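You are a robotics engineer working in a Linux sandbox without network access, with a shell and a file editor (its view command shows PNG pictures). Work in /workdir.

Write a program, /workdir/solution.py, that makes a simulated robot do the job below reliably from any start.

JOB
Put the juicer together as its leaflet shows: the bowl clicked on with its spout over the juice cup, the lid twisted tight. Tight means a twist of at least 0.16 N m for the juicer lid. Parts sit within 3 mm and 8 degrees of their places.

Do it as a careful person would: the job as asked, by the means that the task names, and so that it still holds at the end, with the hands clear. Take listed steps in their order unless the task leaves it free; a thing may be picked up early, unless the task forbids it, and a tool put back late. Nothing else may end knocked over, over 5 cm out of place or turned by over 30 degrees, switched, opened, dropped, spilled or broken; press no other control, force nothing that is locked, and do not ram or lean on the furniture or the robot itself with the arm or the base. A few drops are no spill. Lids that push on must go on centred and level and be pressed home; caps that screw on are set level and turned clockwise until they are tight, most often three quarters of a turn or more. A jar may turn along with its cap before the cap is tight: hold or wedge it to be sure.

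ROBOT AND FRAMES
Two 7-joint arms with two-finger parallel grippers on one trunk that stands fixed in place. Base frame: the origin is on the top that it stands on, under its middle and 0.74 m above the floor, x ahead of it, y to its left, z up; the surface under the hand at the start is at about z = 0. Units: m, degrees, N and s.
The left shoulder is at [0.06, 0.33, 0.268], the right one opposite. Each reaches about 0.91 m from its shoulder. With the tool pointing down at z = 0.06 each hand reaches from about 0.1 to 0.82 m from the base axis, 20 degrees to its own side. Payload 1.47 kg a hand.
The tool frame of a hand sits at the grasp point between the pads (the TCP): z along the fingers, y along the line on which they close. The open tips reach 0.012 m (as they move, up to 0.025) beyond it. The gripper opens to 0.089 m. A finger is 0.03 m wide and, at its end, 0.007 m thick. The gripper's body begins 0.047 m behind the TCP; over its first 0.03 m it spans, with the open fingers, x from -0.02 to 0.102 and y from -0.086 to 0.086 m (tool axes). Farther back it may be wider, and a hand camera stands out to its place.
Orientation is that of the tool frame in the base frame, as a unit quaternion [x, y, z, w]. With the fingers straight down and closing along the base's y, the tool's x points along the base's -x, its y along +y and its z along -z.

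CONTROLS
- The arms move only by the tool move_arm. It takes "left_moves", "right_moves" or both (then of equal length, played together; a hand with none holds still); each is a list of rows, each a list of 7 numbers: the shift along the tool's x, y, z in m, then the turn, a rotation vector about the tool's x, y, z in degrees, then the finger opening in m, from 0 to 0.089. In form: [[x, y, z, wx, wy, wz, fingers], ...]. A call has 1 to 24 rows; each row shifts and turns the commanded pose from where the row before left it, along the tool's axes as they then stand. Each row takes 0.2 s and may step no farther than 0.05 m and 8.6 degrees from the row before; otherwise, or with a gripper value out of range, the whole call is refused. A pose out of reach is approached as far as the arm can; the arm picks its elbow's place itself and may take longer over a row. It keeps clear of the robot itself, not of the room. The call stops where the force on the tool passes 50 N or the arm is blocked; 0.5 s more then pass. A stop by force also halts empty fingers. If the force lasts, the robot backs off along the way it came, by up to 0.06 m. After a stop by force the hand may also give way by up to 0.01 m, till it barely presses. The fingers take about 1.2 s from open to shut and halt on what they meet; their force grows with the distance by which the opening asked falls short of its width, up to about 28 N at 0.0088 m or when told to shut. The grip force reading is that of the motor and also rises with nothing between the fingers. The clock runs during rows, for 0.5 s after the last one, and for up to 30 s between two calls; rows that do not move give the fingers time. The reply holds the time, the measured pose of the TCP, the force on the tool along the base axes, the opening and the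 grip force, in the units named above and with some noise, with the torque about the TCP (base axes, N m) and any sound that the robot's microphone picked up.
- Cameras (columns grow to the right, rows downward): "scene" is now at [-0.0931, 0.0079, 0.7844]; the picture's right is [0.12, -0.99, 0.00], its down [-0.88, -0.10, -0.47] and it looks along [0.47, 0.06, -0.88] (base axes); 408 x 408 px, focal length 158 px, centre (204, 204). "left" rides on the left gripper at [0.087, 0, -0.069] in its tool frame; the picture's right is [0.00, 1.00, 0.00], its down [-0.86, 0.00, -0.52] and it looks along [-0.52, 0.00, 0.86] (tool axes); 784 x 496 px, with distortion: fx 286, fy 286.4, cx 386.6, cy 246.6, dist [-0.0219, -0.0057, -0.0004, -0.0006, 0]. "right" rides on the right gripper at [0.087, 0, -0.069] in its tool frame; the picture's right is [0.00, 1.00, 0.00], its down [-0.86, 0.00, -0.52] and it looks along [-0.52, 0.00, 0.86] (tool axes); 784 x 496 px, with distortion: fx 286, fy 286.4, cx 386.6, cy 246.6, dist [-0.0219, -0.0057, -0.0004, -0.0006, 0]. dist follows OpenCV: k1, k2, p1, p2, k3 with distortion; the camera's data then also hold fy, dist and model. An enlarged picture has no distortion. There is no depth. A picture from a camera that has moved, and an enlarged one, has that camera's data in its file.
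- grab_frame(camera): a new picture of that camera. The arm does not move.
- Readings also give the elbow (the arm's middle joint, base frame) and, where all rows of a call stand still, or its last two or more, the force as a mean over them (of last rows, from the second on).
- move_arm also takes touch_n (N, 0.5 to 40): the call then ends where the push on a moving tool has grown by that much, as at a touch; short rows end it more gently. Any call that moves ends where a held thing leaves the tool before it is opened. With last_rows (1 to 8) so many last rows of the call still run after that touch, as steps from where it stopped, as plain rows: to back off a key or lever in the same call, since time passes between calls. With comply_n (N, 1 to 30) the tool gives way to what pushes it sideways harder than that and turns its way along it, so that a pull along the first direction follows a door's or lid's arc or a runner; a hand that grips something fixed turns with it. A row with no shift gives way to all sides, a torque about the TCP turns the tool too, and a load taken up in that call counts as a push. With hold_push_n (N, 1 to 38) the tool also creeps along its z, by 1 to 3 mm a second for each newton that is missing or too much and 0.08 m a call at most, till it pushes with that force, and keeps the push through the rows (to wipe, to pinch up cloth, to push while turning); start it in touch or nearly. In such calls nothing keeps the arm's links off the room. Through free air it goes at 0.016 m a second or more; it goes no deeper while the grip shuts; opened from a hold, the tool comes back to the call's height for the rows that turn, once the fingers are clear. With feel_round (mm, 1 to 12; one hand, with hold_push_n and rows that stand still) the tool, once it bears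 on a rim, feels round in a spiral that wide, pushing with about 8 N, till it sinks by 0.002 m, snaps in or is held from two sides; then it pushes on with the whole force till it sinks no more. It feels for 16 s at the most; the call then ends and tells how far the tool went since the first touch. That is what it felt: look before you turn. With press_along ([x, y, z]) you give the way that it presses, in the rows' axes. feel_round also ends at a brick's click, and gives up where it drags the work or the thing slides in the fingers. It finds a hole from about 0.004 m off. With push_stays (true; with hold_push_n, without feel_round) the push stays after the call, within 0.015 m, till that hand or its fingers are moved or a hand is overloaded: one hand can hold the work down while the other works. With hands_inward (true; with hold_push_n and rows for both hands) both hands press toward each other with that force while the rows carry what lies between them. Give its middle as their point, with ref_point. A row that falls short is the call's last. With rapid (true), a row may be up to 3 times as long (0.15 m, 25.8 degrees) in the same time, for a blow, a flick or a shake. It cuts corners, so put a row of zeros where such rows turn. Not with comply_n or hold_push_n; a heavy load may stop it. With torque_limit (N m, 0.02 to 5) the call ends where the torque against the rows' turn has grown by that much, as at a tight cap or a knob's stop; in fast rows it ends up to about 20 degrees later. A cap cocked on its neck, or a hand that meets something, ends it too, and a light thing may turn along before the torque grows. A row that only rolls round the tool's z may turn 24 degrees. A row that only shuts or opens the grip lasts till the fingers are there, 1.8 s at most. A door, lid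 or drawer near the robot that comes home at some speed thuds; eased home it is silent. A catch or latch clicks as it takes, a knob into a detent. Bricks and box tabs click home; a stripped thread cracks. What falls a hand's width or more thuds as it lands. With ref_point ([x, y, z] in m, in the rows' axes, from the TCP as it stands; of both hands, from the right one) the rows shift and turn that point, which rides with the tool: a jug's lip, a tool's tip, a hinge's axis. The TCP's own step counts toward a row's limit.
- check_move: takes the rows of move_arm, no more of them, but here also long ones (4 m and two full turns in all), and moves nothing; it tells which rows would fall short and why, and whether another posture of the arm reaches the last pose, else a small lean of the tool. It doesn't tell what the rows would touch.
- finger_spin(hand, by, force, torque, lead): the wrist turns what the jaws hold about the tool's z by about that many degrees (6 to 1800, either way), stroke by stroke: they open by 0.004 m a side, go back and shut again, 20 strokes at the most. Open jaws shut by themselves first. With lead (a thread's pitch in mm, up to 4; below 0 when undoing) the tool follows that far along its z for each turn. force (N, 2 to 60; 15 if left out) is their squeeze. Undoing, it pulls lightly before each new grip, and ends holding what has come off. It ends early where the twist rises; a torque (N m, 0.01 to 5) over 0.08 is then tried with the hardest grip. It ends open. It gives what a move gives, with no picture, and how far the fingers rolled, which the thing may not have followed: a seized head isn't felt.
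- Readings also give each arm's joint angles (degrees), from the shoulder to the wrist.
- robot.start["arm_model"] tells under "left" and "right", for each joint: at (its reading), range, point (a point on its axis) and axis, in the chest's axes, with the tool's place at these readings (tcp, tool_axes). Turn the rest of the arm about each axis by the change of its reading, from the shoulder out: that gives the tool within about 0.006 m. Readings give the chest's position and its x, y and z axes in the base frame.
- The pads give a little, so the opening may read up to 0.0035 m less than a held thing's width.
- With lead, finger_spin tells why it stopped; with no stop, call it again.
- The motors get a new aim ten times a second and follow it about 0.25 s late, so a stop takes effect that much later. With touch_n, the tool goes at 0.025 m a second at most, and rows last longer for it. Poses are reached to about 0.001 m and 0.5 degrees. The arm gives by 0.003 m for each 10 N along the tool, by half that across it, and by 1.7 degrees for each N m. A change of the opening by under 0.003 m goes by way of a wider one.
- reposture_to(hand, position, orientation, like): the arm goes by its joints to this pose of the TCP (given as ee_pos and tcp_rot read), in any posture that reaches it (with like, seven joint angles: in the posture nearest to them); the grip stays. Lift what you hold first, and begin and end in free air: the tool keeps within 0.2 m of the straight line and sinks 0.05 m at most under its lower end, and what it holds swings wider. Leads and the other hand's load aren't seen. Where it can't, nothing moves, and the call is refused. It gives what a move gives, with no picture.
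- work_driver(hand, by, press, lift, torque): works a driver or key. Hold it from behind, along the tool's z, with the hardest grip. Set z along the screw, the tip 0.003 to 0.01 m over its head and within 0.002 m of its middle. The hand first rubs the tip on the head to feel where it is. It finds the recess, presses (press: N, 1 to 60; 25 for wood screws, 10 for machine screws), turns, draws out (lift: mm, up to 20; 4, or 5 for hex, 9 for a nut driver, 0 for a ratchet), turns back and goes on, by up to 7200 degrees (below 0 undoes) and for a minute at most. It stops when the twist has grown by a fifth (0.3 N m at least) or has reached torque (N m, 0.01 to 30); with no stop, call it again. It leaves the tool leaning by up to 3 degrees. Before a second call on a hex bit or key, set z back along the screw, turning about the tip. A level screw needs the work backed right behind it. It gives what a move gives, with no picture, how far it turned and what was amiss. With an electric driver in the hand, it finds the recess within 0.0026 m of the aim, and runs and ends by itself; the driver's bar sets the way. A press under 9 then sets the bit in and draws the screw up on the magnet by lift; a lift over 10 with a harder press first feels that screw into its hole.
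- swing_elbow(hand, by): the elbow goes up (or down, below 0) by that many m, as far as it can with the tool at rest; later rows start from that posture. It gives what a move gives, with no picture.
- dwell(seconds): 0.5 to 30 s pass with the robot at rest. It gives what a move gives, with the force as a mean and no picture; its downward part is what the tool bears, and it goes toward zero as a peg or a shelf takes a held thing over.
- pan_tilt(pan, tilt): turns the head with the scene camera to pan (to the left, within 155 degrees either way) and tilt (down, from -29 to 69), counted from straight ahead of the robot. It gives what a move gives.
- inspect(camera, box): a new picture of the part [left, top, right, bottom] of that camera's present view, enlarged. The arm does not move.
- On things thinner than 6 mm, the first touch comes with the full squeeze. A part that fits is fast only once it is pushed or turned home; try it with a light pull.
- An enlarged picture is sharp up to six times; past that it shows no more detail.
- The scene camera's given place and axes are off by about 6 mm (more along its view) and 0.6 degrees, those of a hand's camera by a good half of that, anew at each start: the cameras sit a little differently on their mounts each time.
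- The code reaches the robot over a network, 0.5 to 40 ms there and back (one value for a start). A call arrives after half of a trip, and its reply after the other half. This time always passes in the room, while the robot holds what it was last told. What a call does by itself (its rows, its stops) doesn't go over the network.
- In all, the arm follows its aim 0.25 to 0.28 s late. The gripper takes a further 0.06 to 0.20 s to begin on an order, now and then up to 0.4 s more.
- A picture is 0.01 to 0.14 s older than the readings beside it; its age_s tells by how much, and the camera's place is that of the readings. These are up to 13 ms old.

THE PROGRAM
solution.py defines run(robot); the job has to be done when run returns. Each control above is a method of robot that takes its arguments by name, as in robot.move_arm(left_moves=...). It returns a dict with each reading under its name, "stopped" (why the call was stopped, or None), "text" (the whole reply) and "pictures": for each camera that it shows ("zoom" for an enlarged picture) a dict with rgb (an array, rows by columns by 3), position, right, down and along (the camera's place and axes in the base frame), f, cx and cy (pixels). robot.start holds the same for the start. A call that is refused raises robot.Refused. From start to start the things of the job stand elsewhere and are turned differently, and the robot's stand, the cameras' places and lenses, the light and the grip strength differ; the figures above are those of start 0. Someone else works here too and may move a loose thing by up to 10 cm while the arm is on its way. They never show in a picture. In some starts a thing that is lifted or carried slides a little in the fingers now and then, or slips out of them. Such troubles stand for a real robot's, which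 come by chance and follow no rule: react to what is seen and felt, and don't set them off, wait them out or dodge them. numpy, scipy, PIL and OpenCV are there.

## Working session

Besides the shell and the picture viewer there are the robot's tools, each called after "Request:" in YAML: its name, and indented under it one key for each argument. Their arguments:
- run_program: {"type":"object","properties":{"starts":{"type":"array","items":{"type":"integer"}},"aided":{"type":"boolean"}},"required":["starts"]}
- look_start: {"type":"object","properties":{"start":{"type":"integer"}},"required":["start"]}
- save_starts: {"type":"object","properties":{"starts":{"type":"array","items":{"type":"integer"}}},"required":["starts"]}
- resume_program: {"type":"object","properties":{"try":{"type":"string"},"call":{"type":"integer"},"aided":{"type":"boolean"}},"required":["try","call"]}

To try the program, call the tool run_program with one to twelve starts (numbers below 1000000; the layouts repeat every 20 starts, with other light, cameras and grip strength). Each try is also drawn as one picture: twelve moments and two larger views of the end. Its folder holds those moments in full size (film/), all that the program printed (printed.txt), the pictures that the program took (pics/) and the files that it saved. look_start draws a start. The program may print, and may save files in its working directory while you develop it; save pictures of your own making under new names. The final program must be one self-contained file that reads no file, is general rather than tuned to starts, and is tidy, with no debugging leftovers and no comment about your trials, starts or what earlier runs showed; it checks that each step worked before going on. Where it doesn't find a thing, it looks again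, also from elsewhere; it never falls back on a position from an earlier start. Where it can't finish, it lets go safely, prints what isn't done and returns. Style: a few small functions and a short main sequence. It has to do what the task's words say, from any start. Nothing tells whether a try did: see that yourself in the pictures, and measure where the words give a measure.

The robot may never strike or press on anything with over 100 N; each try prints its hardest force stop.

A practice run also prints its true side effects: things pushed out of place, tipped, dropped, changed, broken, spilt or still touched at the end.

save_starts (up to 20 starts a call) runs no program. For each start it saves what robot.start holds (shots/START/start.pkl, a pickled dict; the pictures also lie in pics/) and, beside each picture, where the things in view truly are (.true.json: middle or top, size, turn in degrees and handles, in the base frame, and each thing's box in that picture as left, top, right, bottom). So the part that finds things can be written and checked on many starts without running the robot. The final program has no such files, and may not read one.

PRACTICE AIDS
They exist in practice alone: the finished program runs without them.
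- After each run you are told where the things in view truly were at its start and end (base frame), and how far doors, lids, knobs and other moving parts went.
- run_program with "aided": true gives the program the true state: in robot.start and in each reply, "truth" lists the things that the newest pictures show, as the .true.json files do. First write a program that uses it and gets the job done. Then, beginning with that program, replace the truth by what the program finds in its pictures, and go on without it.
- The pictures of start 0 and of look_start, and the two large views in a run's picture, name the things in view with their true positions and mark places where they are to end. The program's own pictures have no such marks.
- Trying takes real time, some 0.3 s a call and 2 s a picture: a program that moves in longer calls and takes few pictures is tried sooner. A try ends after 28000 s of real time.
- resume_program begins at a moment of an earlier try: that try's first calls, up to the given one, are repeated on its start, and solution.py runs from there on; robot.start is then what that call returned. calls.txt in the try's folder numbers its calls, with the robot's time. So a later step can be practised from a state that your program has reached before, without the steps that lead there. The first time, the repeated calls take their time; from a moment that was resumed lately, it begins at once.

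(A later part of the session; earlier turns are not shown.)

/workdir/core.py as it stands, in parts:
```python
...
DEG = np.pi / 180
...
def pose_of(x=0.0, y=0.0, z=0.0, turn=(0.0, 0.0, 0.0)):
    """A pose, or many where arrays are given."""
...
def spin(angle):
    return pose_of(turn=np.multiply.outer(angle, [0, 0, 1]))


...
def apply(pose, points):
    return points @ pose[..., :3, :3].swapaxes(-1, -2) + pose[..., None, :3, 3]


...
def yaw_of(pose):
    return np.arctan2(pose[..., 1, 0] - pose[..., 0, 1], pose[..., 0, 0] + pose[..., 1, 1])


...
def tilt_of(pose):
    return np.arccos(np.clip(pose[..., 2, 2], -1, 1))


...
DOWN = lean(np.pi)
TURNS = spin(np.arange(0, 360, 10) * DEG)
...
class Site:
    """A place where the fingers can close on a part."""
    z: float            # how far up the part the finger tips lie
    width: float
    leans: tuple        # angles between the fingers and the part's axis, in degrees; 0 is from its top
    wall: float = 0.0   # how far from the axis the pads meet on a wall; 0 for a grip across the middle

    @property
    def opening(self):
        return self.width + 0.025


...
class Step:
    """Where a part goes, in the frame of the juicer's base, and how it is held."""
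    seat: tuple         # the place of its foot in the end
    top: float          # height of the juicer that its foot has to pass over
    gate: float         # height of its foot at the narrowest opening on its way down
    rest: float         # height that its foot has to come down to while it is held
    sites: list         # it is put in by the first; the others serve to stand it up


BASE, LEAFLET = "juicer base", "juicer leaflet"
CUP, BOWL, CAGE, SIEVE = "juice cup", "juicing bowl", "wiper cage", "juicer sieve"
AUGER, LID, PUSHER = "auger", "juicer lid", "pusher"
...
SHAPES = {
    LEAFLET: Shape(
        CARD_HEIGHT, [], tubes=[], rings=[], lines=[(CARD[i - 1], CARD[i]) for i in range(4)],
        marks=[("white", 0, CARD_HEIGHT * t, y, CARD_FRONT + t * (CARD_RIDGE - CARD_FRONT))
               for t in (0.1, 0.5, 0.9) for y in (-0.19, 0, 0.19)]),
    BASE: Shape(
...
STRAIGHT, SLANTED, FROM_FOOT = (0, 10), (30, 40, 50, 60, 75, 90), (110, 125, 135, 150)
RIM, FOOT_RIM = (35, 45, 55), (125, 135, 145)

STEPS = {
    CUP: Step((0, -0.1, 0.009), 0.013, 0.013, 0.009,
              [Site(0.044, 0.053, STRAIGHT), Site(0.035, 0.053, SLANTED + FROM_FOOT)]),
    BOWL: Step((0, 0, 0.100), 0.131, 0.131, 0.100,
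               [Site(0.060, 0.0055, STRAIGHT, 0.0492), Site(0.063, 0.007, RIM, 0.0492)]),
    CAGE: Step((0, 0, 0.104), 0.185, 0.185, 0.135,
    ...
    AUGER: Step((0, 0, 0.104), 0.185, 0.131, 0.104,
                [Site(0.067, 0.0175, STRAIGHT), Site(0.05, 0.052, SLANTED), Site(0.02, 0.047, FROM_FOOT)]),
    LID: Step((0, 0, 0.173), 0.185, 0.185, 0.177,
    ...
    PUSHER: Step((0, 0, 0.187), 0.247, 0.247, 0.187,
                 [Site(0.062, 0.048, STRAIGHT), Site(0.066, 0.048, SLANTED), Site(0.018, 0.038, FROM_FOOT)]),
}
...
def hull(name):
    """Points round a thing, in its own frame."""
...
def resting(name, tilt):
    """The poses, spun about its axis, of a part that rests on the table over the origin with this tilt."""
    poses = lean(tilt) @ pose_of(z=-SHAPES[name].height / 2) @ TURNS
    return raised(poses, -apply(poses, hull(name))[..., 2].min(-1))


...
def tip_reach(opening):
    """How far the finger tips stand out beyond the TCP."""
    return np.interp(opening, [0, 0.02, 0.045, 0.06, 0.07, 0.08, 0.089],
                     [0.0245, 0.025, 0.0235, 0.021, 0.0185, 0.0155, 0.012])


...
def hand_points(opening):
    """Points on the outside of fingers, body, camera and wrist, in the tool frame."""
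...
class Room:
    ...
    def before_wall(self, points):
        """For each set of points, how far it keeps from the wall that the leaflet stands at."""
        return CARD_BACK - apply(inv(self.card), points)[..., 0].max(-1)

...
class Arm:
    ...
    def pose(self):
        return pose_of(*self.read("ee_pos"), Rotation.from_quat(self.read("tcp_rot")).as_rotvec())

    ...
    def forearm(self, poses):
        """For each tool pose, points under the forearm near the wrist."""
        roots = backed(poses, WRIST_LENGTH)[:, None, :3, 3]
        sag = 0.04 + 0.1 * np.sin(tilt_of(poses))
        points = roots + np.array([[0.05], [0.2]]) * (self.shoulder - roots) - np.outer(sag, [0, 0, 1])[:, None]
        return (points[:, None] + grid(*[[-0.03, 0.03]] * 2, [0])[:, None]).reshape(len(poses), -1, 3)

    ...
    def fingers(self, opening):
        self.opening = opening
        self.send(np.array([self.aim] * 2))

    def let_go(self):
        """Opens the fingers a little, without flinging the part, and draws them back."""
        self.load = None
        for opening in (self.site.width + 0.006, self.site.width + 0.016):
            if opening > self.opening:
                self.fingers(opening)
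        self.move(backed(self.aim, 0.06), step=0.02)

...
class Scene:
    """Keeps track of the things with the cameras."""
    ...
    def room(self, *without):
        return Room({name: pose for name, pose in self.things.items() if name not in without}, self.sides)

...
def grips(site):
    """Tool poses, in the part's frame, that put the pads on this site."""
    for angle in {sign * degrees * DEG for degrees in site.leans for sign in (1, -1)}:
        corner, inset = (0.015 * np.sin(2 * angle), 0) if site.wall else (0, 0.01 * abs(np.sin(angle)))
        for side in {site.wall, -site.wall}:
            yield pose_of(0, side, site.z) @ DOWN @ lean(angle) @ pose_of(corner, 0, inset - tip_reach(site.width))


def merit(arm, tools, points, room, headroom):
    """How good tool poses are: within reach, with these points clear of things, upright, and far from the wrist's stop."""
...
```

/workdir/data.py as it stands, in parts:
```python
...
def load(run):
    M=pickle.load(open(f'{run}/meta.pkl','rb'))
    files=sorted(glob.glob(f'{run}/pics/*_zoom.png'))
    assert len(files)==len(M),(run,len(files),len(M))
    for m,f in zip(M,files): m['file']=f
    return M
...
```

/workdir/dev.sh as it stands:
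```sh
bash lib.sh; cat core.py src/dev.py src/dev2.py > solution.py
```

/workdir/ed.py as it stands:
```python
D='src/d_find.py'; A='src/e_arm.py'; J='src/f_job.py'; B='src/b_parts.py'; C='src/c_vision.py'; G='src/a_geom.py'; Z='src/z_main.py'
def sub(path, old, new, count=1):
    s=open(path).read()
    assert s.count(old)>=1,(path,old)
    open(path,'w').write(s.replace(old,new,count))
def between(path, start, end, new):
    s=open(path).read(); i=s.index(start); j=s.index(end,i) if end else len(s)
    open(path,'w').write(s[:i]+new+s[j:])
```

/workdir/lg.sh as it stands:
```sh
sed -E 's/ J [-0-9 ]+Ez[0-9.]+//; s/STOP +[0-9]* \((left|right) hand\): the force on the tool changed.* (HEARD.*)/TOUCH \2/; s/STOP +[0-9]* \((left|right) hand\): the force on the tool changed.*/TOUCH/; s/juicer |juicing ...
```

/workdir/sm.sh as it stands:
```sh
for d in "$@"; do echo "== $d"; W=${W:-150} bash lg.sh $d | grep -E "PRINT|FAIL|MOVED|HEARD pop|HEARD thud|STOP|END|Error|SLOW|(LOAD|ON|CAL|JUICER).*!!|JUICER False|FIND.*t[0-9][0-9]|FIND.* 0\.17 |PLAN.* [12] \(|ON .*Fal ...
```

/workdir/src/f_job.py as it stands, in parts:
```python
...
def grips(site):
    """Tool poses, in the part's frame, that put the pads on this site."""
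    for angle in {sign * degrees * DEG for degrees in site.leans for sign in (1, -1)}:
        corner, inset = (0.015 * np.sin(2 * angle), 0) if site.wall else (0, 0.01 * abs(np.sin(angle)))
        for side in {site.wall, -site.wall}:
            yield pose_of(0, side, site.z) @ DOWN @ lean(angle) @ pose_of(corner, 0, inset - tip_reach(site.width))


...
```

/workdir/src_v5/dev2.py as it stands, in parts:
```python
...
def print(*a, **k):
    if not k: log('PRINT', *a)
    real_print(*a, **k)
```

Request:
run_program:
  starts: [57,67,87,107,77,60,61,62,63,65,66,68]
  aided: true

```text
start 57: the program ran to its end; ended at 506 s after 330 calls; force stops 0; side effects: none; picture: runs/035_start57/film.png
truly, at the start (base frame, m): juicer base middle [0.245, 0.06, 0.066], turned 123.0 degrees; wiper cage middle [0.44, 0.539, 0.042], turned -90.0 degrees; juicer sieve middle [0.483, -0.312, 0.043], turned -99.0 degrees; auger middle [0.243, -0.433, 0.039], turned -168.0 degrees; pusher middle [0.598, 0.443, 0.038], turned 99.0 degrees; juice cup middle [0.285, 0.41, 0.037], turned -14.0 degrees; juicing bowl middle [0.262, -0.228, 0.047], turned -12.0 degrees; juicer lid middle [0.436, 0.409, 0.041], turned -90.0 degrees; juicer leaflet middle [0.546, 0.1, 0.133], turned -90.0 degrees; right juicer tray middle [0.358, -0.265, 0.006], turned -90.0 degrees; left juicer tray middle [0.341, 0.473, 0.006], turned -90.0 degrees
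truly, at the end (base frame, m): juicer base middle [0.245, 0.06, 0.066], turned 123.0 degrees; wiper cage middle [0.213, 0.04, 0.142], turned 174.0 degrees; juicer sieve middle [0.212, 0.039, 0.143], turned -24.0 degrees; pusher middle [0.596, 0.364, 0.022], turned -4.0 degrees; juice cup middle [0.299, 0.095, 0.042], turned -24.0 degrees; juicing bowl middle [0.224, 0.069, 0.143], turned 122.0 degrees; juicer lid middle [0.214, 0.04, 0.21], turned 156.0 degrees; right juicer tray middle [0.358, -0.265, 0.006], turned -90.0 degrees; left juicer tray middle [0.34, 0.473, 0.006], turned -90.0 degrees
the juice cup is in place
the juicing bowl is in place
the wiper cage is in place
the juicer sieve is in place
the auger has slid in the fingers; trying again
the auger has left the fingers; trying again
the auger needs another grip; trying again
the auger is in place
the juicer lid is in place
the pusher needs another grip; trying again
Not done: pusher, as no hand can take the pusher where it lies

start 67: the program ran to its end; ended at 474 s after 296 calls; force stops 0; side effects: none; picture: runs/035_start67/film.png
truly, at the start (base frame, m): juicer base middle [0.191, 0.107, 0.066], turned 49.0 degrees; wiper cage middle [0.426, 0.499, 0.042], turned -13.0 degrees; juicer sieve middle [0.32, -0.427, 0.043], turned -67.0 degrees; auger middle [0.541, -0.304, 0.039], turned 115.0 degrees; pusher middle [0.24, 0.447, 0.042], turned -105.0 degrees; juice cup middle [0.267, 0.346, 0.037], turned -104.0 degrees; juicing bowl middle [0.293, -0.25, 0.047], turned -165.0 degrees; juicer lid middle [0.408, 0.351, 0.041], turned -90.0 degrees; juicer leaflet middle [0.496, 0.05, 0.133], turned -90.0 degrees; right juicer tray middle [0.351, -0.33, 0.006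], turned -95.0 degrees; left juicer tray middle [0.313, 0.415, 0.006], turned -90.0 degrees
truly, at the end (base frame, m): juicer base middle [0.191, 0.107, 0.066], turned 49.0 degrees; wiper cage middle [0.163, 0.13, 0.142], turned -95.0 degrees; juicer sieve middle [0.164, 0.129, 0.143], turned -97.0 degrees; pusher middle [0.163, 0.132, 0.225], turned 159.0 degrees; juice cup middle [0.238, 0.066, 0.042], turned -122.0 degrees; juicing bowl middle [0.194, 0.13, 0.143], turned 50.0 degrees; juicer lid middle [0.163, 0.131, 0.211], turned 133.0 degrees; right juicer tray middle [0.351, -0.33, 0.006], turned -95.0 degrees; left juicer tray middle [0.313, 0.415, 0.006], turned -90.0 degrees
the juice cup is in place
the juicing bowl is in place
the wiper cage is in place
the juicer sieve is in place
the auger is in place
the fingers did not close on the juicer lid; trying again
the juicer lid is in place
the pusher is in place

start 87: the program ran to its end; ended at 536 s after 341 calls; force stops 0; side effects: none; picture: runs/035_start87/film.png
truly, at the start (base frame, m): juicer base middle [0.191, 0.107, 0.066], turned 49.0 degrees; wiper cage middle [0.426, 0.498, 0.042], turned -13.0 degrees; juicer sieve middle [0.32, -0.427, 0.043], turned -67.0 degrees; auger middle [0.541, -0.304, 0.039], turned 115.0 degrees; pusher middle [0.24, 0.446, 0.042], turned -105.0 degrees; juice cup middle [0.267, 0.346, 0.037], turned -104.0 degrees; juicing bowl middle [0.293, -0.25, 0.047], turned -165.0 degrees; juicer lid middle [0.408, 0.35, 0.041], turned -90.0 degrees; juicer leaflet middle [0.496, 0.05, 0.133], turned -90.0 degrees; right juicer tray middle [0.35, -0.33, 0.006], turned -95.0 degrees
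truly, at the end (base frame, m): juicer base middle [0.191, 0.107, 0.066], turned 49.0 degrees; wiper cage middle [0.163, 0.131, 0.142], turned -102.0 degrees; juicer sieve middle [0.162, 0.13, 0.143], turned -31.0 degrees; pusher middle [0.164, 0.131, 0.225], turned 154.0 degrees; juice cup middle [0.24, 0.065, 0.042], turned -124.0 degrees; juicing bowl middle [0.194, 0.13, 0.143], turned 50.0 degrees; juicer lid middle [0.163, 0.131, 0.21], turned 96.0 degrees; right juicer tray middle [0.35, -0.33, 0.006], turned -95.0 degrees; left juicer tray middle [0.313, 0.415, 0.006], turned -90.0 degrees
the juice cup is in place
the juicing bowl is in place
the wiper cage is in place
the juicer sieve has left the fingers; trying again
the juicer sieve needs another grip; trying again
the juicer sieve is in place
the auger needs another grip; trying again
the auger is in place
the juicer lid is in place
the pusher is in place

start 107: the program ran to its end; ended at 489 s after 297 calls; force stops 0; side effects: none; picture: runs/035_start107/film.png
truly, at the start (base frame, m): juicer base middle [0.191, 0.107, 0.066], turned 49.0 degrees; wiper cage middle [0.426, 0.499, 0.042], turned -13.0 degrees; juicer sieve middle [0.32, -0.427, 0.043], turned -67.0 degrees; auger middle [0.541, -0.304, 0.039], turned 115.0 degrees; pusher middle [0.24, 0.447, 0.042], turned -105.0 degrees; juice cup middle [0.267, 0.346, 0.037], turned -104.0 degrees; juicing bowl middle [0.293, -0.25, 0.047], turned -165.0 degrees; juicer lid middle [0.408, 0.351, 0.041], turned -90.0 degrees; juicer leaflet middle [0.496, 0.05, 0.133], turned -90.0 degrees; right juicer tray middle [0.351, -0.33, 0.006], turned -95.0 degrees; left juicer tray middle [0.313, 0.415, 0.006], turned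 -90.0 degrees
truly, at the end (base frame, m): juicer base middle [0.191, 0.107, 0.066], turned 49.0 degrees; wiper cage middle [0.164, 0.131, 0.142], turned -81.0 degrees; juicer sieve middle [0.165, 0.13, 0.143], turned -99.0 degrees; pusher middle [0.164, 0.131, 0.225], turned 161.0 degrees; juice cup middle [0.239, 0.066, 0.042], turned -127.0 degrees; juicing bowl middle [0.194, 0.13, 0.143], turned 51.0 degrees; juicer lid middle [0.163, 0.131, 0.21], turned 73.0 degrees; right juicer tray middle [0.351, -0.33, 0.006], turned -95.0 degrees; left juicer tray middle [0.313, 0.415, 0.006], turned -90.0 degrees
the juice cup is in place
the juicing bowl is in place
the wiper cage is in place
the juicer sieve is in place
the auger needs another grip; trying again
the auger is in place
the juicer lid is in place
the pusher is in place

start 77: the program ran to its end; ended at 494 s after 309 calls; force stops 0; side effects: none; picture: runs/035_start77/film.png
truly, at the start (base frame, m): juicer base middle [0.245, 0.06, 0.066], turned 123.0 degrees; wiper cage middle [0.44, 0.539, 0.042], turned -90.0 degrees; juicer sieve middle [0.483, -0.312, 0.043], turned -99.0 degrees; auger middle [0.243, -0.433, 0.039], turned -168.0 degrees; pusher middle [0.598, 0.443, 0.038], turned 99.0 degrees; juice cup middle [0.285, 0.41, 0.037], turned -14.0 degrees; juicing bowl middle [0.262, -0.228, 0.047], turned -12.0 degrees; juicer lid middle [0.436, 0.409, 0.041], turned -90.0 degrees; juicer leaflet middle [0.546, 0.1, 0.133], turned -90.0 degrees; right juicer tray middle [0.358, -0.265, 0.006], turned -90.0 degrees; left juicer tray middle [0.341, 0.473, 0.006], turned -90.0 degrees
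truly, at the end (base frame, m): juicer base middle [0.245, 0.06, 0.066], turned 123.0 degrees; wiper cage middle [0.214, 0.039, 0.142], turned 171.0 degrees; juicer sieve middle [0.214, 0.039, 0.143], turned -46.0 degrees; pusher middle [0.214, 0.04, 0.225], turned -61.0 degrees; juice cup middle [0.297, 0.095, 0.042], turned -26.0 degrees; juicing bowl middle [0.224, 0.069, 0.143], turned 123.0 degrees; juicer lid middle [0.214, 0.04, 0.21], turned 159.0 degrees; right juicer tray middle [0.356, -0.265, 0.006], turned -90.0 degrees; left juicer tray middle [0.341, 0.473, 0.006], turned -90.0 degrees
the juice cup is in place
the juicing bowl is in place
the wiper cage is in place
the juicer sieve is in place
the auger is in place
the juicer lid needs another grip; trying again
the juicer lid is in place
the pusher needs another grip; trying again
the pusher is in place

start 60: the program ran to its end; ended at 422 s after 259 calls; force stops 0; side effects: none; picture: runs/035_start60/film.png
truly, at the start (base frame, m): juicer base middle [0.271, -0.068, 0.066], turned -114.0 degrees; wiper cage middle [0.26, 0.393, 0.042], turned 152.0 degrees; juicer sieve middle [0.412, -0.4, 0.043], turned -85.0 degrees; auger middle [0.219, -0.237, 0.043], turned 93.0 degrees; pusher middle [0.202, 0.509, 0.042], turned 73.0 degrees; juice cup middle [0.282, 0.111, 0.033], turned 53.0 degrees; juicing bowl middle [0.378, -0.281, 0.047], turned -85.0 degrees; juicer lid middle [0.403, 0.35, 0.041], turned -90.0 degrees; juicer leaflet middle [0.496, 0.05, 0.133], turned -90.0 degrees; right juicer tray middle [0.306, -0.333, 0.006], turned -85.0 degrees
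truly, at the end (base frame, m): juicer base middle [0.271, -0.068, 0.066], turned -114.0 degrees; wiper cage middle [0.304, -0.083, 0.142], turned 73.0 degrees; juicer sieve middle [0.304, -0.083, 0.143], turned -30.0 degrees; pusher middle [0.304, -0.083, 0.225], turned 92.0 degrees; juice cup middle [0.213, -0.042, 0.042], turned 139.0 degrees; juicing bowl middle [0.274, -0.09, 0.143], turned -115.0 degrees; juicer lid middle [0.304, -0.083, 0.21], turned 90.0 degrees; right juicer tray middle [0.306, -0.333, 0.006], turned -85.0 degrees; left juicer tray middle [0.308, 0.415, 0.006], turned -90.0 degrees
the juice cup is in place
the juicing bowl is in place
the wiper cage is in place
the juicer sieve is in place
the auger is in place
the juicer lid is in place
the pusher is in place

start 61: the program ran to its end; ended at 455 s after 280 calls; force stops 0; side effects: none; picture: runs/035_start61/film.png
truly, at the start (base frame, m): juicer base middle [0.241, 0.176, 0.066], turned -31.0 degrees; wiper cage middle [0.366, 0.589, 0.042], turned -90.0 degrees; juicer sieve middle [0.445, -0.305, 0.043], turned -89.0 degrees; auger middle [0.177, -0.003, 0.039], turned -122.0 degrees; juice cup middle [0.244, 0.601, 0.037], turned -9.0 degrees; juicing bowl middle [0.419, -0.184, 0.047], turned -89.0 degrees; juicer lid middle [0.362, 0.459, 0.041], turned -90.0 degrees; juicer leaflet middle [0.5, 0.139, 0.133], turned -90.0 degrees; right juicer tray middle [0.344, -0.232, 0.006], turned -89.0 degrees; left juicer tray middle [0.267, 0.524, 0.006], turned -90.0 degrees
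truly, at the end (base frame, m): juicer base middle [0.241, 0.176, 0.066], turned -31.0 degrees; wiper cage middle [0.259, 0.207, 0.142], turned 175.0 degrees; juicer sieve middle [0.258, 0.207, 0.143], turned -25.0 degrees; pusher middle [0.26, 0.208, 0.225], turned 15.0 degrees; juice cup middle [0.209, 0.12, 0.042], turned -69.0 degrees; juicing bowl middle [0.264, 0.176, 0.143], turned -30.0 degrees; juicer lid middle [0.26, 0.207, 0.21], turned 137.0 degrees; right juicer tray middle [0.344, -0.232, 0.006], turned -89.0 degrees
the juice cup is in place
the juicing bowl is in place
the wiper cage is in place
the juicer sieve is in place
the auger is in place
the fingers met something at the juicer lid; trying again
the juicer lid is in place
the pusher is in place

start 62: the program ran to its end; ended at 465 s after 290 calls; force stops 0; side effects: none; picture: runs/035_start62/film.png
truly, at the start (base frame, m): juicer base middle [0.315, 0.224, 0.066], turned 123.0 degrees; wiper cage middle [0.406, 0.594, 0.042], turned -17.0 degrees; juicer sieve middle [0.272, -0.3, 0.043], turned -91.0 degrees; auger middle [0.437, -0.142, 0.043], turned 87.0 degrees; pusher middle [0.301, 0.402, 0.042], turned 17.0 degrees; juice cup middle [0.244, 0.545, 0.037], turned 152.0 degrees; juicing bowl middle [0.257, -0.136, 0.047], turned 166.0 degrees; juicer lid middle [0.453, 0.45, 0.041], turned -90.0 degrees; juicer leaflet middle [0.546, 0.15, 0.133], turned -90.0 degrees; right juicer tray middle [0.358, -0.215, 0.006], turned -90.0 degrees; left juicer tray middle [0.358, 0.515, 0.006], turned -90.0 degrees
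truly, at the end (base frame, m): juicer base middle [0.315, 0.224, 0.066], turned 123.0 degrees; wiper cage middle [0.283, 0.204, 0.142], turned -93.0 degrees; juicer sieve middle [0.282, 0.204, 0.143], turned -38.0 degrees; pusher middle [0.283, 0.204, 0.225], turned -30.0 degrees; juice cup middle [0.369, 0.26, 0.042], turned 138.0 degrees; juicing bowl middle [0.294, 0.233, 0.143], turned 122.0 degrees; juicer lid middle [0.284, 0.204, 0.21], turned -162.0 degrees; left juicer tray middle [0.358, 0.515, 0.006], turned -90.0 degrees; right juicer tray middle [0.358, -0.215, 0.006], turned -90.0 degrees
the juice cup lies otherwise than it seemed; trying again
the juice cup is in place
the juicing bowl is in place
the wiper cage is in place
the juicer sieve is in place
the auger is in place
the juicer lid is in place
the pusher is in place

start 63: the program ran to its end; ended at 430 s after 260 calls; force stops 0; side effects: none; picture: runs/035_start63/film.png
truly, at the start (base frame, m): juicer base middle [0.293, 0.168, 0.066], turned -153.0 degrees; wiper cage middle [0.455, 0.528, 0.042], turned -92.0 degrees; juicer sieve middle [0.481, -0.365, 0.043], turned 144.0 degrees; auger middle [0.287, -0.423, 0.039], turned 135.0 degrees; pusher middle [0.268, 0.383, 0.042], turned 41.0 degrees; juice cup middle [0.324, 0.491, 0.037], turned 58.0 degrees; juicing bowl middle [0.321, -0.175, 0.047], turned 112.0 degrees; juicer lid middle [0.445, 0.399, 0.041], turned -92.0 degrees; juicer leaflet middle [0.546, 0.1, 0.133], turned -90.0 degrees; right juicer tray middle [0.358, -0.265, 0.006], turned -90.0 degrees; left juicer tray middle [0.352, 0.467, 0.006], turned -92.0 degrees
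truly, at the end (base frame, m): juicer base middle [0.293, 0.168, 0.066], turned -153.0 degrees; wiper cage middle [0.308, 0.135, 0.142], turned -157.0 degrees; juicer sieve middle [0.307, 0.135, 0.143], turned -155.0 degrees; pusher middle [0.309, 0.136, 0.225], turned -16.0 degrees; juice cup middle [0.264, 0.224, 0.042], turned -36.0 degrees; juicing bowl middle [0.281, 0.148, 0.143], turned -153.0 degrees; juicer lid middle [0.309, 0.135, 0.21], turned 87.0 degrees; left juicer tray middle [0.352, 0.467, 0.006], turned -92.0 degrees; right juicer tray middle [0.358, -0.265, 0.006], turned -90.0 degrees
the juice cup is in place
the juicing bowl is in place
the wiper cage is in place
the juicer sieve is in place
the auger is in place
the juicer lid is in place
the pusher is in place

start 65: the program ran to its end; ended at 462 s after 285 calls; force stops 0; side effects: none; picture: runs/035_start65/film.png
truly, at the start (base frame, m): juicer base middle [0.294, 0.204, 0.066], turned -116.0 degrees; wiper cage middle [0.408, 0.548, 0.042], turned -23.0 degrees; juicer sieve middle [0.498, -0.208, 0.043], turned -46.0 degrees; auger middle [0.327, -0.303, 0.043], turned -45.0 degrees; pusher middle [0.276, 0.513, 0.042], turned -21.0 degrees; juice cup middle [0.245, 0.382, 0.037], turned 120.0 degrees; juicing bowl middle [0.292, -0.082, 0.045], turned -30.0 degrees; juicer lid middle [0.453, 0.4, 0.041], turned -90.0 degrees; juicer leaflet middle [0.546, 0.1, 0.133], turned -90.0 degrees; left juicer tray middle [0.358, 0.465, 0.006], turned -90.0 degrees
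truly, at the end (base frame, m): juicer base middle [0.294, 0.204, 0.066], turned -116.0 degrees; wiper cage middle [0.326, 0.188, 0.142], turned -92.0 degrees; juicer sieve middle [0.326, 0.187, 0.143], turned 32.0 degrees; pusher middle [0.326, 0.188, 0.225], turned -82.0 degrees; juice cup middle [0.236, 0.233, 0.042], turned 98.0 degrees; juicing bowl middle [0.297, 0.182, 0.143], turned -116.0 degrees; juicer lid middle [0.327, 0.188, 0.21], turned 121.0 degrees; right juicer tray middle [0.369, -0.268, 0.006], turned -88.0 degrees; left juicer tray middle [0.358, 0.465, 0.006], turned -90.0 degrees
the juice cup lies otherwise than it seemed; trying again
the juice cup is in place
the juicing bowl is in place
the wiper cage is in place
the fingers met something at the juicer sieve; trying again
the juicer sieve is in place
the auger is in place
the juicer lid is in place
the pusher is in place

start 66: the program ran to its end; ended at 429 s after 259 calls; force stops 0; side effects: none; picture: runs/035_start66/film.png
truly, at the start (base frame, m): juicer base middle [0.25, 0.025, 0.066], turned -118.0 degrees; wiper cage middle [0.458, 0.5, 0.042], turned -90.0 degrees; juicer sieve middle [0.461, -0.4, 0.043], turned -83.0 degrees; auger middle [0.17, -0.148, 0.039], turned -14.0 degrees; pusher middle [0.563, 0.466, 0.038], turned -20.0 degrees; juice cup middle [0.381, 0.392, 0.037], turned 38.0 degrees; juicing bowl middle [0.247, -0.337, 0.047], turned -119.0 degrees; juicer lid middle [0.325, 0.239, 0.037], turned -142.0 degrees; juicer leaflet middle [0.55, 0.065, 0.133], turned -90.0 degrees; right juicer tray middle [0.353, -0.337, 0.006], turned -83.0 degrees; left juicer tray middle [0.358, 0.435, 0.006], turned -90.0 degrees
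truly, at the end (base frame, m): juicer base middle [0.25, 0.025, 0.066], turned -118.0 degrees; wiper cage middle [0.281, 0.007, 0.142], turned -168.0 degrees; juicer sieve middle [0.281, 0.007, 0.143], turned -9.0 degrees; pusher middle [0.282, 0.007, 0.225], turned -132.0 degrees; juice cup middle [0.194, 0.056, 0.042], turned -9.0 degrees; juicing bowl middle [0.252, 0.002, 0.143], turned -119.0 degrees; juicer lid middle [0.282, 0.007, 0.21], turned 126.0 degrees; left juicer tray middle [0.358, 0.435, 0.006], turned -90.0 degrees; right juicer tray middle [0.353, -0.337, 0.006], turned -83.0 degrees
the juice cup is in place
the juicing bowl is in place
the wiper cage is in place
the juicer sieve is in place
the auger is in place
the juicer lid is in place
the pusher is in place

start 68: the program ran to its end; ended at 459 s after 284 calls; force stops 0; side effects: none; picture: runs/035_start68/film.png
truly, at the start (base frame, m): juicer base middle [0.296, 0.085, 0.066], turned -35.0 degrees; wiper cage middle [0.457, 0.487, 0.042], turned -88.0 degrees; juicer sieve middle [0.307, -0.114, 0.039], turned -148.0 degrees; auger middle [0.295, -0.307, 0.043], turned 80.0 degrees; pusher middle [0.259, 0.512, 0.042], turned 145.0 degrees; juice cup middle [0.349, 0.466, 0.037], turned -171.0 degrees; juicing bowl middle [0.485, -0.3, 0.047], turned 6.0 degrees; juicer lid middle [0.455, 0.357, 0.041], turned -88.0 degrees; juicer leaflet middle [0.546, 0.05, 0.133], turned -90.0 degrees; left juicer tray middle [0.359, 0.419, 0.006], turned -88.0 degrees; right juicer tray middle [0.382, -0.315, 0.006], turned -90.0 degrees
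truly, at the end (base frame, m): juicer base middle [0.296, 0.085, 0.066], turned -35.0 degrees; wiper cage middle [0.317, 0.116, 0.142], turned -162.0 degrees; juicer sieve middle [0.318, 0.116, 0.143], turned -133.0 degrees; pusher middle [0.318, 0.115, 0.225], turned -173.0 degrees; juice cup middle [0.26, 0.033, 0.042], turned 87.0 degrees; juicing bowl middle [0.319, 0.085, 0.143], turned -34.0 degrees; juicer lid middle [0.317, 0.115, 0.21], turned 116.0 degrees; right juicer tray middle [0.382, -0.315, 0.006], turned -90.0 degrees; left juicer tray middle [0.359, 0.419, 0.006], turned -88.0 degrees
the juice cup is in place
the juicing bowl is in place
the wiper cage is in place
the juicer sieve is in place
the auger has left the fingers; trying again
the auger is in place
the juicer lid is in place
the pusher is in place
```

```bash
cd /workdir; N=16 bash sm.sh runs/035_start* | grep -vE "SLOW|FIND" | head -120
```

```text
== runs/035_start107
  ON sieve ('(-3.3 -18.2 7.7 y0 t14.9)', 'd(-1.8 -0.2 0.4) Tt13', False) [0.59] 0.77 6
  ON sieve ('(-3.3 -16.0 7.1 y0 t13.8)', 'd(0.0 0.8 1.0) Tt11', False) [0.68] 0.77 6
PLAN auger right 1 (541.2 -302.8 2.1 y124 t0.0) lean 40
PRINT the auger needs another grip; trying again
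END  cup 0.7/0 t0 bowl 0.8/0 t0 dy2 cage 0.5/0 t0 ieve 1.8/0 t0 uger 0.5/0 t0  lid 0.5/0 t0 sher 0.5/0 t0
== runs/035_start57
PRINT the auger has slid in the fingers; trying again
PRINT the auger has left the fingers; trying again
PLAN auger right 1 (247.5 -219.5 25.1 y-111 t84.0) lean 50
PRINT the auger needs another grip; trying again
PLAN pusher left 1 (597.7 442.6 0.2 y75 t0.0) lean 40
PRINT the pusher needs another grip; trying again
  FAIL plan no hand can take the pusher where it lies [] 0
PRINT Not done: pusher, as no hand can take the pusher where it lies
END  cup 0.9/0 t0 bowl 0.9/0 t0 dy-1 cage 1.4/0 t0 ieve 2.6/0 t0 uger 0.4/0 t0  lid 0.4/0 t0 sher 500.5/-199 t85
== runs/035_start60
  ON sieve ('(4.2 -14.9 6.3 y-0 t12.2)', 'd(1.8 -0.4 0.4) Tt11', False) [0.64] 0.83 6
END  cup 0.2/0 t0 bowl 1.3/0 t0 dy-1 cage 0.4/0 t0 ieve 0.4/0 t0 uger 0.4/0 t0  lid 0.4/0 t0 sher 0.4/0 t0
== runs/035_start61
  ON sieve ('(-11.1 -10.5 6.2 y0 t12.0)', 'd(1.5 -0.5 0.4) Tt11', False) [0.85] 0.85 6
  ON sieve ('(2.3 1.9 0.8 y-0 t1.5)', 'd(2.8 0.9 0.8) !! Tt0', False) [0.88] 0.88 6
PRINT the fingers met something at the lid; trying again
END  cup 1.7/0 t0 bowl 1.7/0 t0 dy1 cage 0.8/0 t0 ieve 1.8/0 t0 uger 0.4/0 t0  lid 0.4/0 t0 sher 0.7/0 t0
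== runs/035_start62
PRINT the cup lies otherwise than it seemed; trying again
END  cup 1.6/0 t0 bowl 0.9/0 t0 dy-1 cage 1.4/0 t0 ieve 2.4/0 t0 uger 0.4/0 t0  lid 0.4/0 t0 sher 1.4/0 t0
== runs/035_start63
  ON sieve ('(10.2 -6.8 5.3 y0 t10.1)', 'd(1.3 -0.2 0.7) Tt9', False) [0.62] 0.79 6
  ON sieve ('(6.0 -3.0 2.3 y-0 t4.5)', 'd(0.2 0.4 -0.8) Tt6', False) [0.78] 0.78 6
  ON sieve ('(-2.6 0.7 0.8 y0 t1.4)', 'd(3.1 -0.2 0.7) !! Tt0', True) [0.87] 0.87 6
  JUICER True d(-3.0 -0.8 0.0) dy0.4 !! Tt0 0.79 3
END  cup 0.6/0 t0 bowl 1.4/0 t0 dy0 cage 1.6/0 t0 ieve 2.6/0 t0 uger 1.6/0 t0  lid 0.7/0 t0 sher 0.8/0 t0
== runs/035_start65
PRINT the cup lies otherwise than it seemed; trying again
PRINT the fingers met something at the sieve; trying again
  ON sieve ('(12.6 -11.6 6.9 y0 t13.3)', 'd(1.8 0.3 -0.1) Tt12', False) [0.66] 0.77 6
  ON sieve ('(5.4 -4.5 3.5 y0 t6.8)', 'd(2.7 0.7 0.3) Tt6', False) [0.8] 0.81 6
  ON sieve ('(-1.2 2.6 0.5 y-0 t1.0)', 'd(3.6 1.6 0.5) !! Tt0', True) [0.7] 0.83 6
END  cup 1.5/0 t0 bowl 0.7/0 t0 dy0 cage 0.8/0 t0 ieve 1.3/0 t0 uger 1.3/0 t0  lid 0.2/0 t0 sher 0.8/0 t0
== runs/035_start66
  ON sieve ('(8.1 -13.2 6.5 y-0 t12.5)', 'd(2.8 0.6 0.6) Tt11', False) [0.66] 0.81 6
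  ON sieve ('(-0.7 1.4 0.7 y0 t1.3)', 'd(3.5 -0.3 0.7) !! Tt0', True) [0.61] 0.79 6
END  cup 1.2/0 t0 bowl 1.3/0 t0 dy-1 cage 1.5/0 t0 ieve 1.5/0 t0 uger 1.2/0 t0  lid 0.9/0 t0 sher 0.9/0 t0
== runs/035_start67
  ON sieve ('(3.4 -13.9 6.1 y0 t11.7)', 'd(-1.4 -0.8 0.3) Tt10', False) [0.65] 0.79 6
PRINT the fingers did not close on the lid; trying again
END  cup 1.1/0 t0 bowl 0.7/0 t0 dy1 cage 1.0/0 t0 ieve 2.0/0 t0 uger 0.5/0 t0  lid 0.5/1 t0 sher 1.1/0 t0
== runs/035_start68
  LOAD bowl (448.2 -282.9 13.8 y7 t11.7) d(-8.6 -2.0 19.8) dy-0.3 !! Tt12 0.8 53 slid 19.1
  LOAD bowl (328.4 112.6 169.0 y-35 t11.1) d(7.6 -0.2 16.0) dy-0.6 !! Tt11 0.85 50 slid 16.5
  ON sieve ('(13.7 -8.6 6.6 y-0 t12.8)', 'd(-1.5 1.9 0.6) Tt11', False) [0.59] 0.77 6
  ON sieve ('(-1.8 2.9 0.4 y-0 t0.7)', 'd(-1.4 3.2 0.4) !! Tt0', False) [0.69] 0.84 6
PRINT the auger has left the fingers; trying again
END  cup 0.4/0 t0 bowl 0.1/0 t0 dy1 cage 1.1/0 t0 ieve 1.5/0 t0 uger 1.1/0 t0  lid 0.1/0 t0 sher 1.1/0 t0
== runs/035_start77
  ON sieve ('(-17.8 1.5 7.3 y0 t14.2)', 'd(-1.5 0.5 0.1) Tt13', False) [0.71] 0.75 6
  ON sieve ('(0.9 -0.1 0.0 y-0 t0.1)', 'd(-1.7 2.9 0.0) !! Tt0', True) [0.73] 0.88 6
PRINT the lid needs another grip; trying again
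PLAN pusher left 1 (594.8 441.3 -1.3 y-109 t0.0) lean 50
PRINT the pusher needs another grip; trying again
END  cup 1.3/0 t0 bowl 0.6/0 t0 dy0 cage 1.2/0 t0 ieve 1.2/0 t0 uger 0.4/0 t0  lid 0.4/0 t0 sher 0.4/0 t0
== runs/035_start87
PRINT the sieve has left the fingers; trying again
PLAN sieve right 1 (312.7 -261.8 32.0 y-49 t79.0) lean 35
PRINT the sieve needs another grip; trying again
  ON sieve ('(-12.8 11.0 6.4 y0 t12.2)', 'd(0.9 1.3 -0.5) Tt12', False) [0.61] 0.83 6
PLAN auger right 1 (539.4 -301.6 1.0 y110 t0.0) lean 50
PRINT the auger needs another grip; trying again
  LOAD auger (194.2 -52.6 27.3 y-130 t2.6) d(-1.3 -1.7 -2.7) !! Tt0 0.76 53 slid 4.6
END  cup 1.1/0 t0 bowl 0.7/0 t0 dy1 cage 0.5/0 t0 ieve 1.7/0 t0 uger 0.5/0 t0  lid 0.5/0 t0 sher 0.5/0 t0
```

```bash
cd /workdir; W=170 bash lg.sh runs/035_start57 | sed -n '/PLAN pusher/,$p' | head -50
```

```text
PLAN pusher left 1 (597.7 442.6 0.2 y75 t0.0) lean 40
308 483s l pick>travel (545.8 445.2 152.1 y175 t39.6) F [0.2, 0.2, 0.5] Tz -0.01 w72.8  
309 485s l pick>travel (541.9 447.5 132.4 y175 t40.0) F [0.2, 0.6, 0.9] Tz -0.01 w72.8  
  SIGHT pusher (602.3 446.2 -0.6 y75 t4.2) d(2.1 1.4 -0.7) Tt0 0.92 4
311 486s l pick (538.0 444.6 129.8 y174 t43.2) F [0.3, -0.1, 0.4] Tz -0.01 w72.8  
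312 488s l pick (560.3 444.7 103.3 y174 t43.2) F [0.2, 0.1, -0.5] Tz -0.01 w72.8  
313 490s l pick (587.9 443.9 78.3 y174 t43.1) F [0.7, 0.2, 0.0] Tz 0.0 w72.8  
314 492s l pick>fingers (587.8 443.7 78.4 y174 t43.1) F [-0.6, 0.3, 0.6] Tz -0.03 w48.5  
315 493s l  (587.4 443.7 98.9 y174 t43.1) F [0.5, -0.3, -0.5] Tz 0.0 w48.5  
  LOAD pusher (601.4 447.1 20.8 y76 t4.2) d(1.4 1.2 -0.3) Tt0 0.88 3 slid 1.1
PRINT the pusher needs another grip; trying again
317 494s l rest_load>put_down>travel (587.7 443.8 126.6 y174 t43.1) F [0.2, 0.3, -1.1] Tz -0.01 w48.5  
318 496s l rest_load>put_down>travel (543.1 429.9 127.0 y170 t42.6) F [0.0, 0.6, -0.1] Tz 0.0 w0.2 STOP  4 (left hand): the held thing left the tool; the commanded pose i
319 497s l let_go>fingers (545.2 429.3 128.4 y170 t42.7) F [-0.3, -0.8, -0.6] Tz 0.0 w53.6  
320 498s l let_go>fingers (545.2 429.3 128.4 y170 t42.7) F [-0.3, -0.8, 0.0] Tz 0.01 w63.6  
321 500s l let_go (504.8 434.4 171.5 y170 t42.7) F [-0.4, 0.4, -0.1] Tz 0.0 w63.6  
322 502s l survey>overview>park>travel (431.9 458.1 420.9 y180 t8.1) F [0.9, 0.1, 0.0] Tz 0.0 w63.6  
  FIND pusher 0 0.07 (555.9 416.6 -1.0 y101 t0.0) d(-40.1 52.6 15.0) !! Tt85
  FIND pusher 0.17 0.18 (552.0 365.0 1.7 y-52 t0.0) d(-44.0 1.0 17.7) !! Tt85
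  FIND pusher 0.17 0.38 (597.8 402.6 22.3 y44 t85.0) d(0.3 0.8 3.6) !! Tt85
    EXAM pusher 0.52 (597.9 402.0 21.1 y46 t85.0) d(0.6 0.1 2.4) Tt85
  FAIL plan no hand can take the pusher where it lies [] 0
PRINT Not done: pusher, as no hand can take the pusher where it lies
END  cup 0.9/0 t0 bowl 0.9/0 t0 dy-1 cage 1.4/0 t0 ieve 2.6/0 t0 uger 0.4/0 t0  lid 0.4/0 t0 sher 500.5/-199 t85
```

View /workdir/runs/035_start57/film.png

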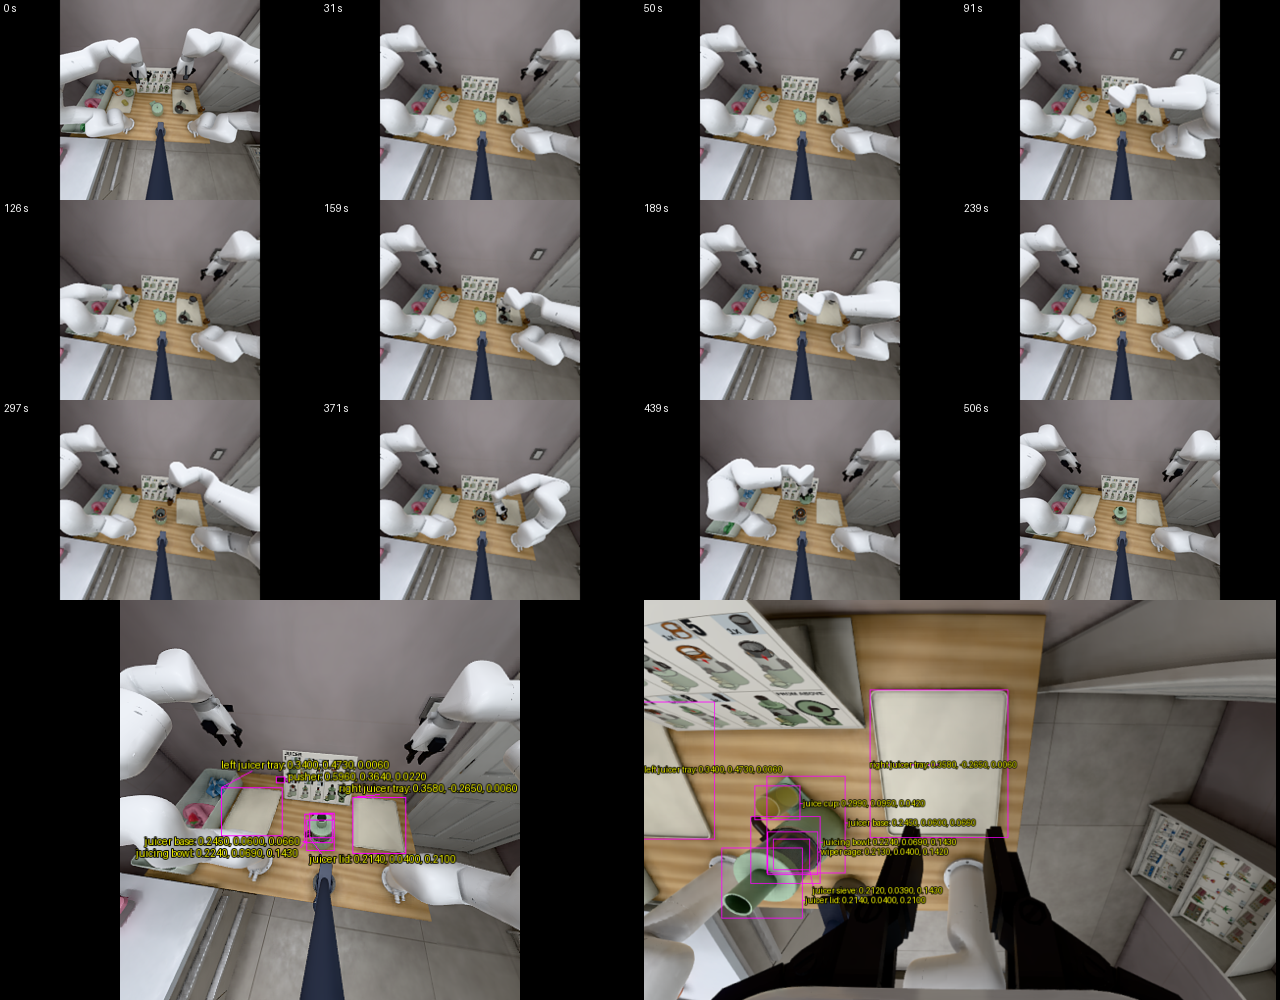

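```bash
cd /workdir; cat > t40.py <<'EOF'
from core import *
import pickle
M=pickle.load(open('runs/035_start57/meta.pkl','rb'))
m=M[-1]; things=dict(m['things']); print(things.keys(), things[LEAFLET][:2,3], yaw_of(things[LEAFLET])/DEG)
class R:
    start=pickle.load(open('shots/0/start.pkl','rb'))
sc=Scene(R()); sc.things=things; sc.mounted=list(m['mounted']); sc.sides=(-0.55,0.65); sc.flat_spots=[things[n][:2,3] for n in STEPS]
def best(name,pose):
    sc.things[name]=pose; room=sc.room(name); out=[]
    for arm in sc.arms:
        for i,site in enumerate(STEPS[name].sites):
            for grip in grips(site):
                tools=pose@TURNS@grip
                me=merit(arm,tools,hand_points(site.opening),room,0.05); k=me.argmax()
                P=np.hstack([apply(tools[k:k+1],hand_points(site.opening)),arm.forearm(tools[k:k+1])])
                out.append((round(me.max(),3),arm.side,i,round(tilt_of(grip@DOWN)/DEG),round(tilt_of(tools[k]@DOWN)/DEG),'wall %.3f'%room.before_wall(P)[0],'table %.3f'%P[...,2].min()))
    return sorted(out,reverse=True)
if __name__=='__main__':
    p=m['cand']; print(p.round(2))
    for o in best(PUSHER,p)[:6]: print(o)
    for x in (0.61,0.59,0.57,0.55,0.53):
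        print(x,[best(PUSHER,pose_of(x,0.42)@spin(h*DEG)@resting(PUSHER,85*DEG)[0])[0][0] for h in range(0,181,30)])
EOF
python t40.py
```

```text
dict_keys(['juicer leaflet', 'juicer base', 'juicer lid', 'wiper cage', 'juice cup', 'auger', 'juicing bowl', 'juicer sieve', 'pusher']) [0.54412698 0.10123243] 0.03448877005838741
[[ 0.69 -0.72 -0.04  0.6 ]
 [ 0.04  0.09 -1.    0.4 ]
 [ 0.72  0.69  0.09  0.02]
 [ 0.    0.    0.    1.  ]]
(np.float64(-0.047), 'left', 1, 90, 27, 'wall -0.002', 'table 0.004')
(np.float64(-0.064), 'left', 1, 75, 37, 'wall 0.006', 'table -0.003')
(np.float64(-0.067), 'left', 1, 90, 37, 'wall 0.007', 'table -0.002')
(np.float64(-0.068), 'left', 2, 110, 36, 'wall -0.004', 'table -0.003')
(np.float64(-0.069), 'left', 2, 110, 36, 'wall -0.004', 'table -0.003')
(np.float64(-0.077), 'left', 2, 125, 47, 'wall -0.008', 'table -0.005')
0.61 [np.float64(-0.012), np.float64(-0.021), np.float64(-0.054), np.float64(-0.072), np.float64(-0.026), np.float64(0.009), np.float64(0.007)]
0.59 [np.float64(-0.001), np.float64(-0.019), np.float64(-0.034), np.float64(-0.04), np.float64(0.01), np.float64(0.013), np.float64(0.01)]
0.57 [np.float64(-0.0), np.float64(-0.006), np.float64(-0.023), np.float64(-0.0), np.float64(0.015), np.float64(0.013), np.float64(0.012)]
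0.55 [np.float64(0.0), np.float64(-0.006), np.float64(0.014), np.float64(0.016), np.float64(0.016), np.float64(0.017), np.float64(0.013)]
0.53 [np.float64(0.0), np.float64(-0.004), np.float64(0.017), np.float64(0.017), np.float64(0.016), np.float64(0.018), np.float64(0.016)]
```

```bash
cd /workdir; cat > e3.py <<'EOF'
from ed import *
sub(B, '''    leans: tuple        # angles between the fingers and the part's axis, in degrees; 0 is from its top
''', '''    leans: tuple        # angles between the fingers and the part's axis, in degrees, 0 from its top; none: by its ends
''')
sub(B, "return self.width + 0.025", "return min(self.width + 0.025, 0.089)")
sub(B, "RIM, FOOT_RIM = (35, 45, 55), (125, 135, 145)", "RIM, FOOT_RIM, ENDWISE = (35, 45, 55), (125, 135, 145), ()")
sub(B, "Site(0.035, 0.053, SLANTED + FROM_FOOT)]", "Site(0.035, 0.053, SLANTED + FROM_FOOT), Site(0.033, 0.066, ENDWISE)]")
sub(B, "Site(0.02, 0.047, FROM_FOOT)]", "Site(0.02, 0.047, FROM_FOOT),\n                 Site(0.039, 0.078, ENDWISE)]")
sub(B, "Site(0.018, 0.038, FROM_FOOT)]", "Site(0.018, 0.038, FROM_FOOT),\n                  Site(0.038, 0.076, ENDWISE)]")
sub(B, "the others serve to stand it up", "the others serve to fetch it and stand it up")
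sub(J, '''that put the pads on this site."""
''', '''that put the pads on this site."""
    if site.leans == ENDWISE:
        yield from pose_of(z=site.z, turn=(np.pi / 2, 0, 0)) @ TURNS[::18] @ pose_of(z=0.008 - tip_reach(site.width))
''')
sub(A, '''            if opening > self.opening:
                self.fingers(opening)''', '''            if opening > self.opening:
                self.fingers(min(opening, self.site.opening))''')
EOF
python e3.py; bash dev.sh; cat >> t40.py <<'EOF'
    for name in (CUP,BOWL,CAGE,SIEVE,AUGER,LID,PUSHER):
        sc.mounted=[]; keep=dict(sc.things)
        for x in (0.61,0.59,0.57,0.54):
            row=[]
            for h in range(0,181,30):
                p=pose_of(x,0.42)@spin(h*DEG)@resting(name,SHAPES[name].lying)[9]
                over=apply(p,hull(name))[:,0].max()-0.6406
                row.append('  -- ' if over>0 else '%5.0f'%(1000*best(name,p)[0][0]))
            print(name[-5:],x,*row)
        sc.things=keep
EOF
python t40.py | sed 's/np.float64//g'
```

```text
dict_keys(['juicer leaflet', 'juicer base', 'juicer lid', 'wiper cage', 'juice cup', 'auger', 'juicing bowl', 'juicer sieve', 'pusher']) [0.54412698 0.10123243] 0.03448877005838741
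[[ 0.69 -0.72 -0.04  0.6 ]
 [ 0.04  0.09 -1.    0.4 ]
 [ 0.72  0.69  0.09  0.02]
 [ 0.    0.    0.    1.  ]]
((-0.047), 'left', 1, 90, 27, 'wall -0.002', 'table 0.004')
((-0.051), 'left', 3, 90, 37, 'wall -0.005', 'table 0.010')
((-0.064), 'left', 1, 75, 37, 'wall 0.006', 'table -0.003')
((-0.067), 'left', 1, 90, 37, 'wall 0.007', 'table -0.002')
((-0.068), 'left', 2, 110, 36, 'wall -0.004', 'table -0.003')
((-0.069), 'left', 2, 110, 36, 'wall -0.004', 'table -0.003')
0.61 [(-0.012), (-0.021), (-0.042), (-0.03), (-0.026), (0.009), (0.007)]
0.59 [(-0.001), (-0.019), (-0.021), (-0.021), (0.01), (0.013), (0.01)]
0.57 [(-0.0), (-0.006), (-0.01), (-0.0), (0.015), (0.013), (0.012)]
0.55 [(0.016), (0.015), (0.014), (0.016), (0.016), (0.017), (0.013)]
0.53 [(0.017), (0.015), (0.017), (0.017), (0.016), (0.018), (0.017)]
e cup 0.61   --    --    --    -30   --    --    -- 
e cup 0.59   -14   -20   -19   -18   -18   -19   -16
e cup 0.57    -9   -12   -15    -5   -14   -11    -4
e cup 0.54    -0   -11    -6     6    -6   -13     1
 bowl 0.61   --    --    --    --    --    --    -- 
 bowl 0.59 -1000   --    --    --    --    --     12
 bowl 0.57 -1000 -1000     7    11    12    13    12
 bowl 0.54 -1000  -240     9    12    12    13    13
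 cage 0.61   --    --    --    --    --    --    -- 
 cage 0.59   -14   --    --    -13   --    --    -13
 cage 0.57   -16   -13   -18    -5    -8   -11   -16
 cage 0.54   -16   -12    -8   -10    -9    -9   -16
sieve 0.61   --    --    --    --    --    --    -- 
sieve 0.59   -38   --    --     -6    -3   -11   -16
sieve 0.57   -35   -30   -11   -11   -10   -13   -20
sieve 0.54   -36   -32    -9   -14   -13   -11   -19
auger 0.61   --    --    --    -34   --    --    -- 
auger 0.59    -5   -24   -26   -20   -25   -21    -8
auger 0.57    -5   -18   -16   -10   -15   -13    -2
auger 0.54    -4    -7    -6     1    -6   -15     2
r lid 0.61   --    --    --    --    --    --    -- 
r lid 0.59     7     7     3   --    --    --    -- 
r lid 0.57     6     7     3   -15   -31   -15    -5
r lid 0.54     6     5     3    -7   -16   -22    -5
usher 0.61   --    --    --    -32   --    --    -- 
usher 0.59    -3   -19   -23   -23    10    13    10
usher 0.57    -2    -6   -12    -0    15    13    12
usher 0.54    17    15    17    17    16    18    17
```

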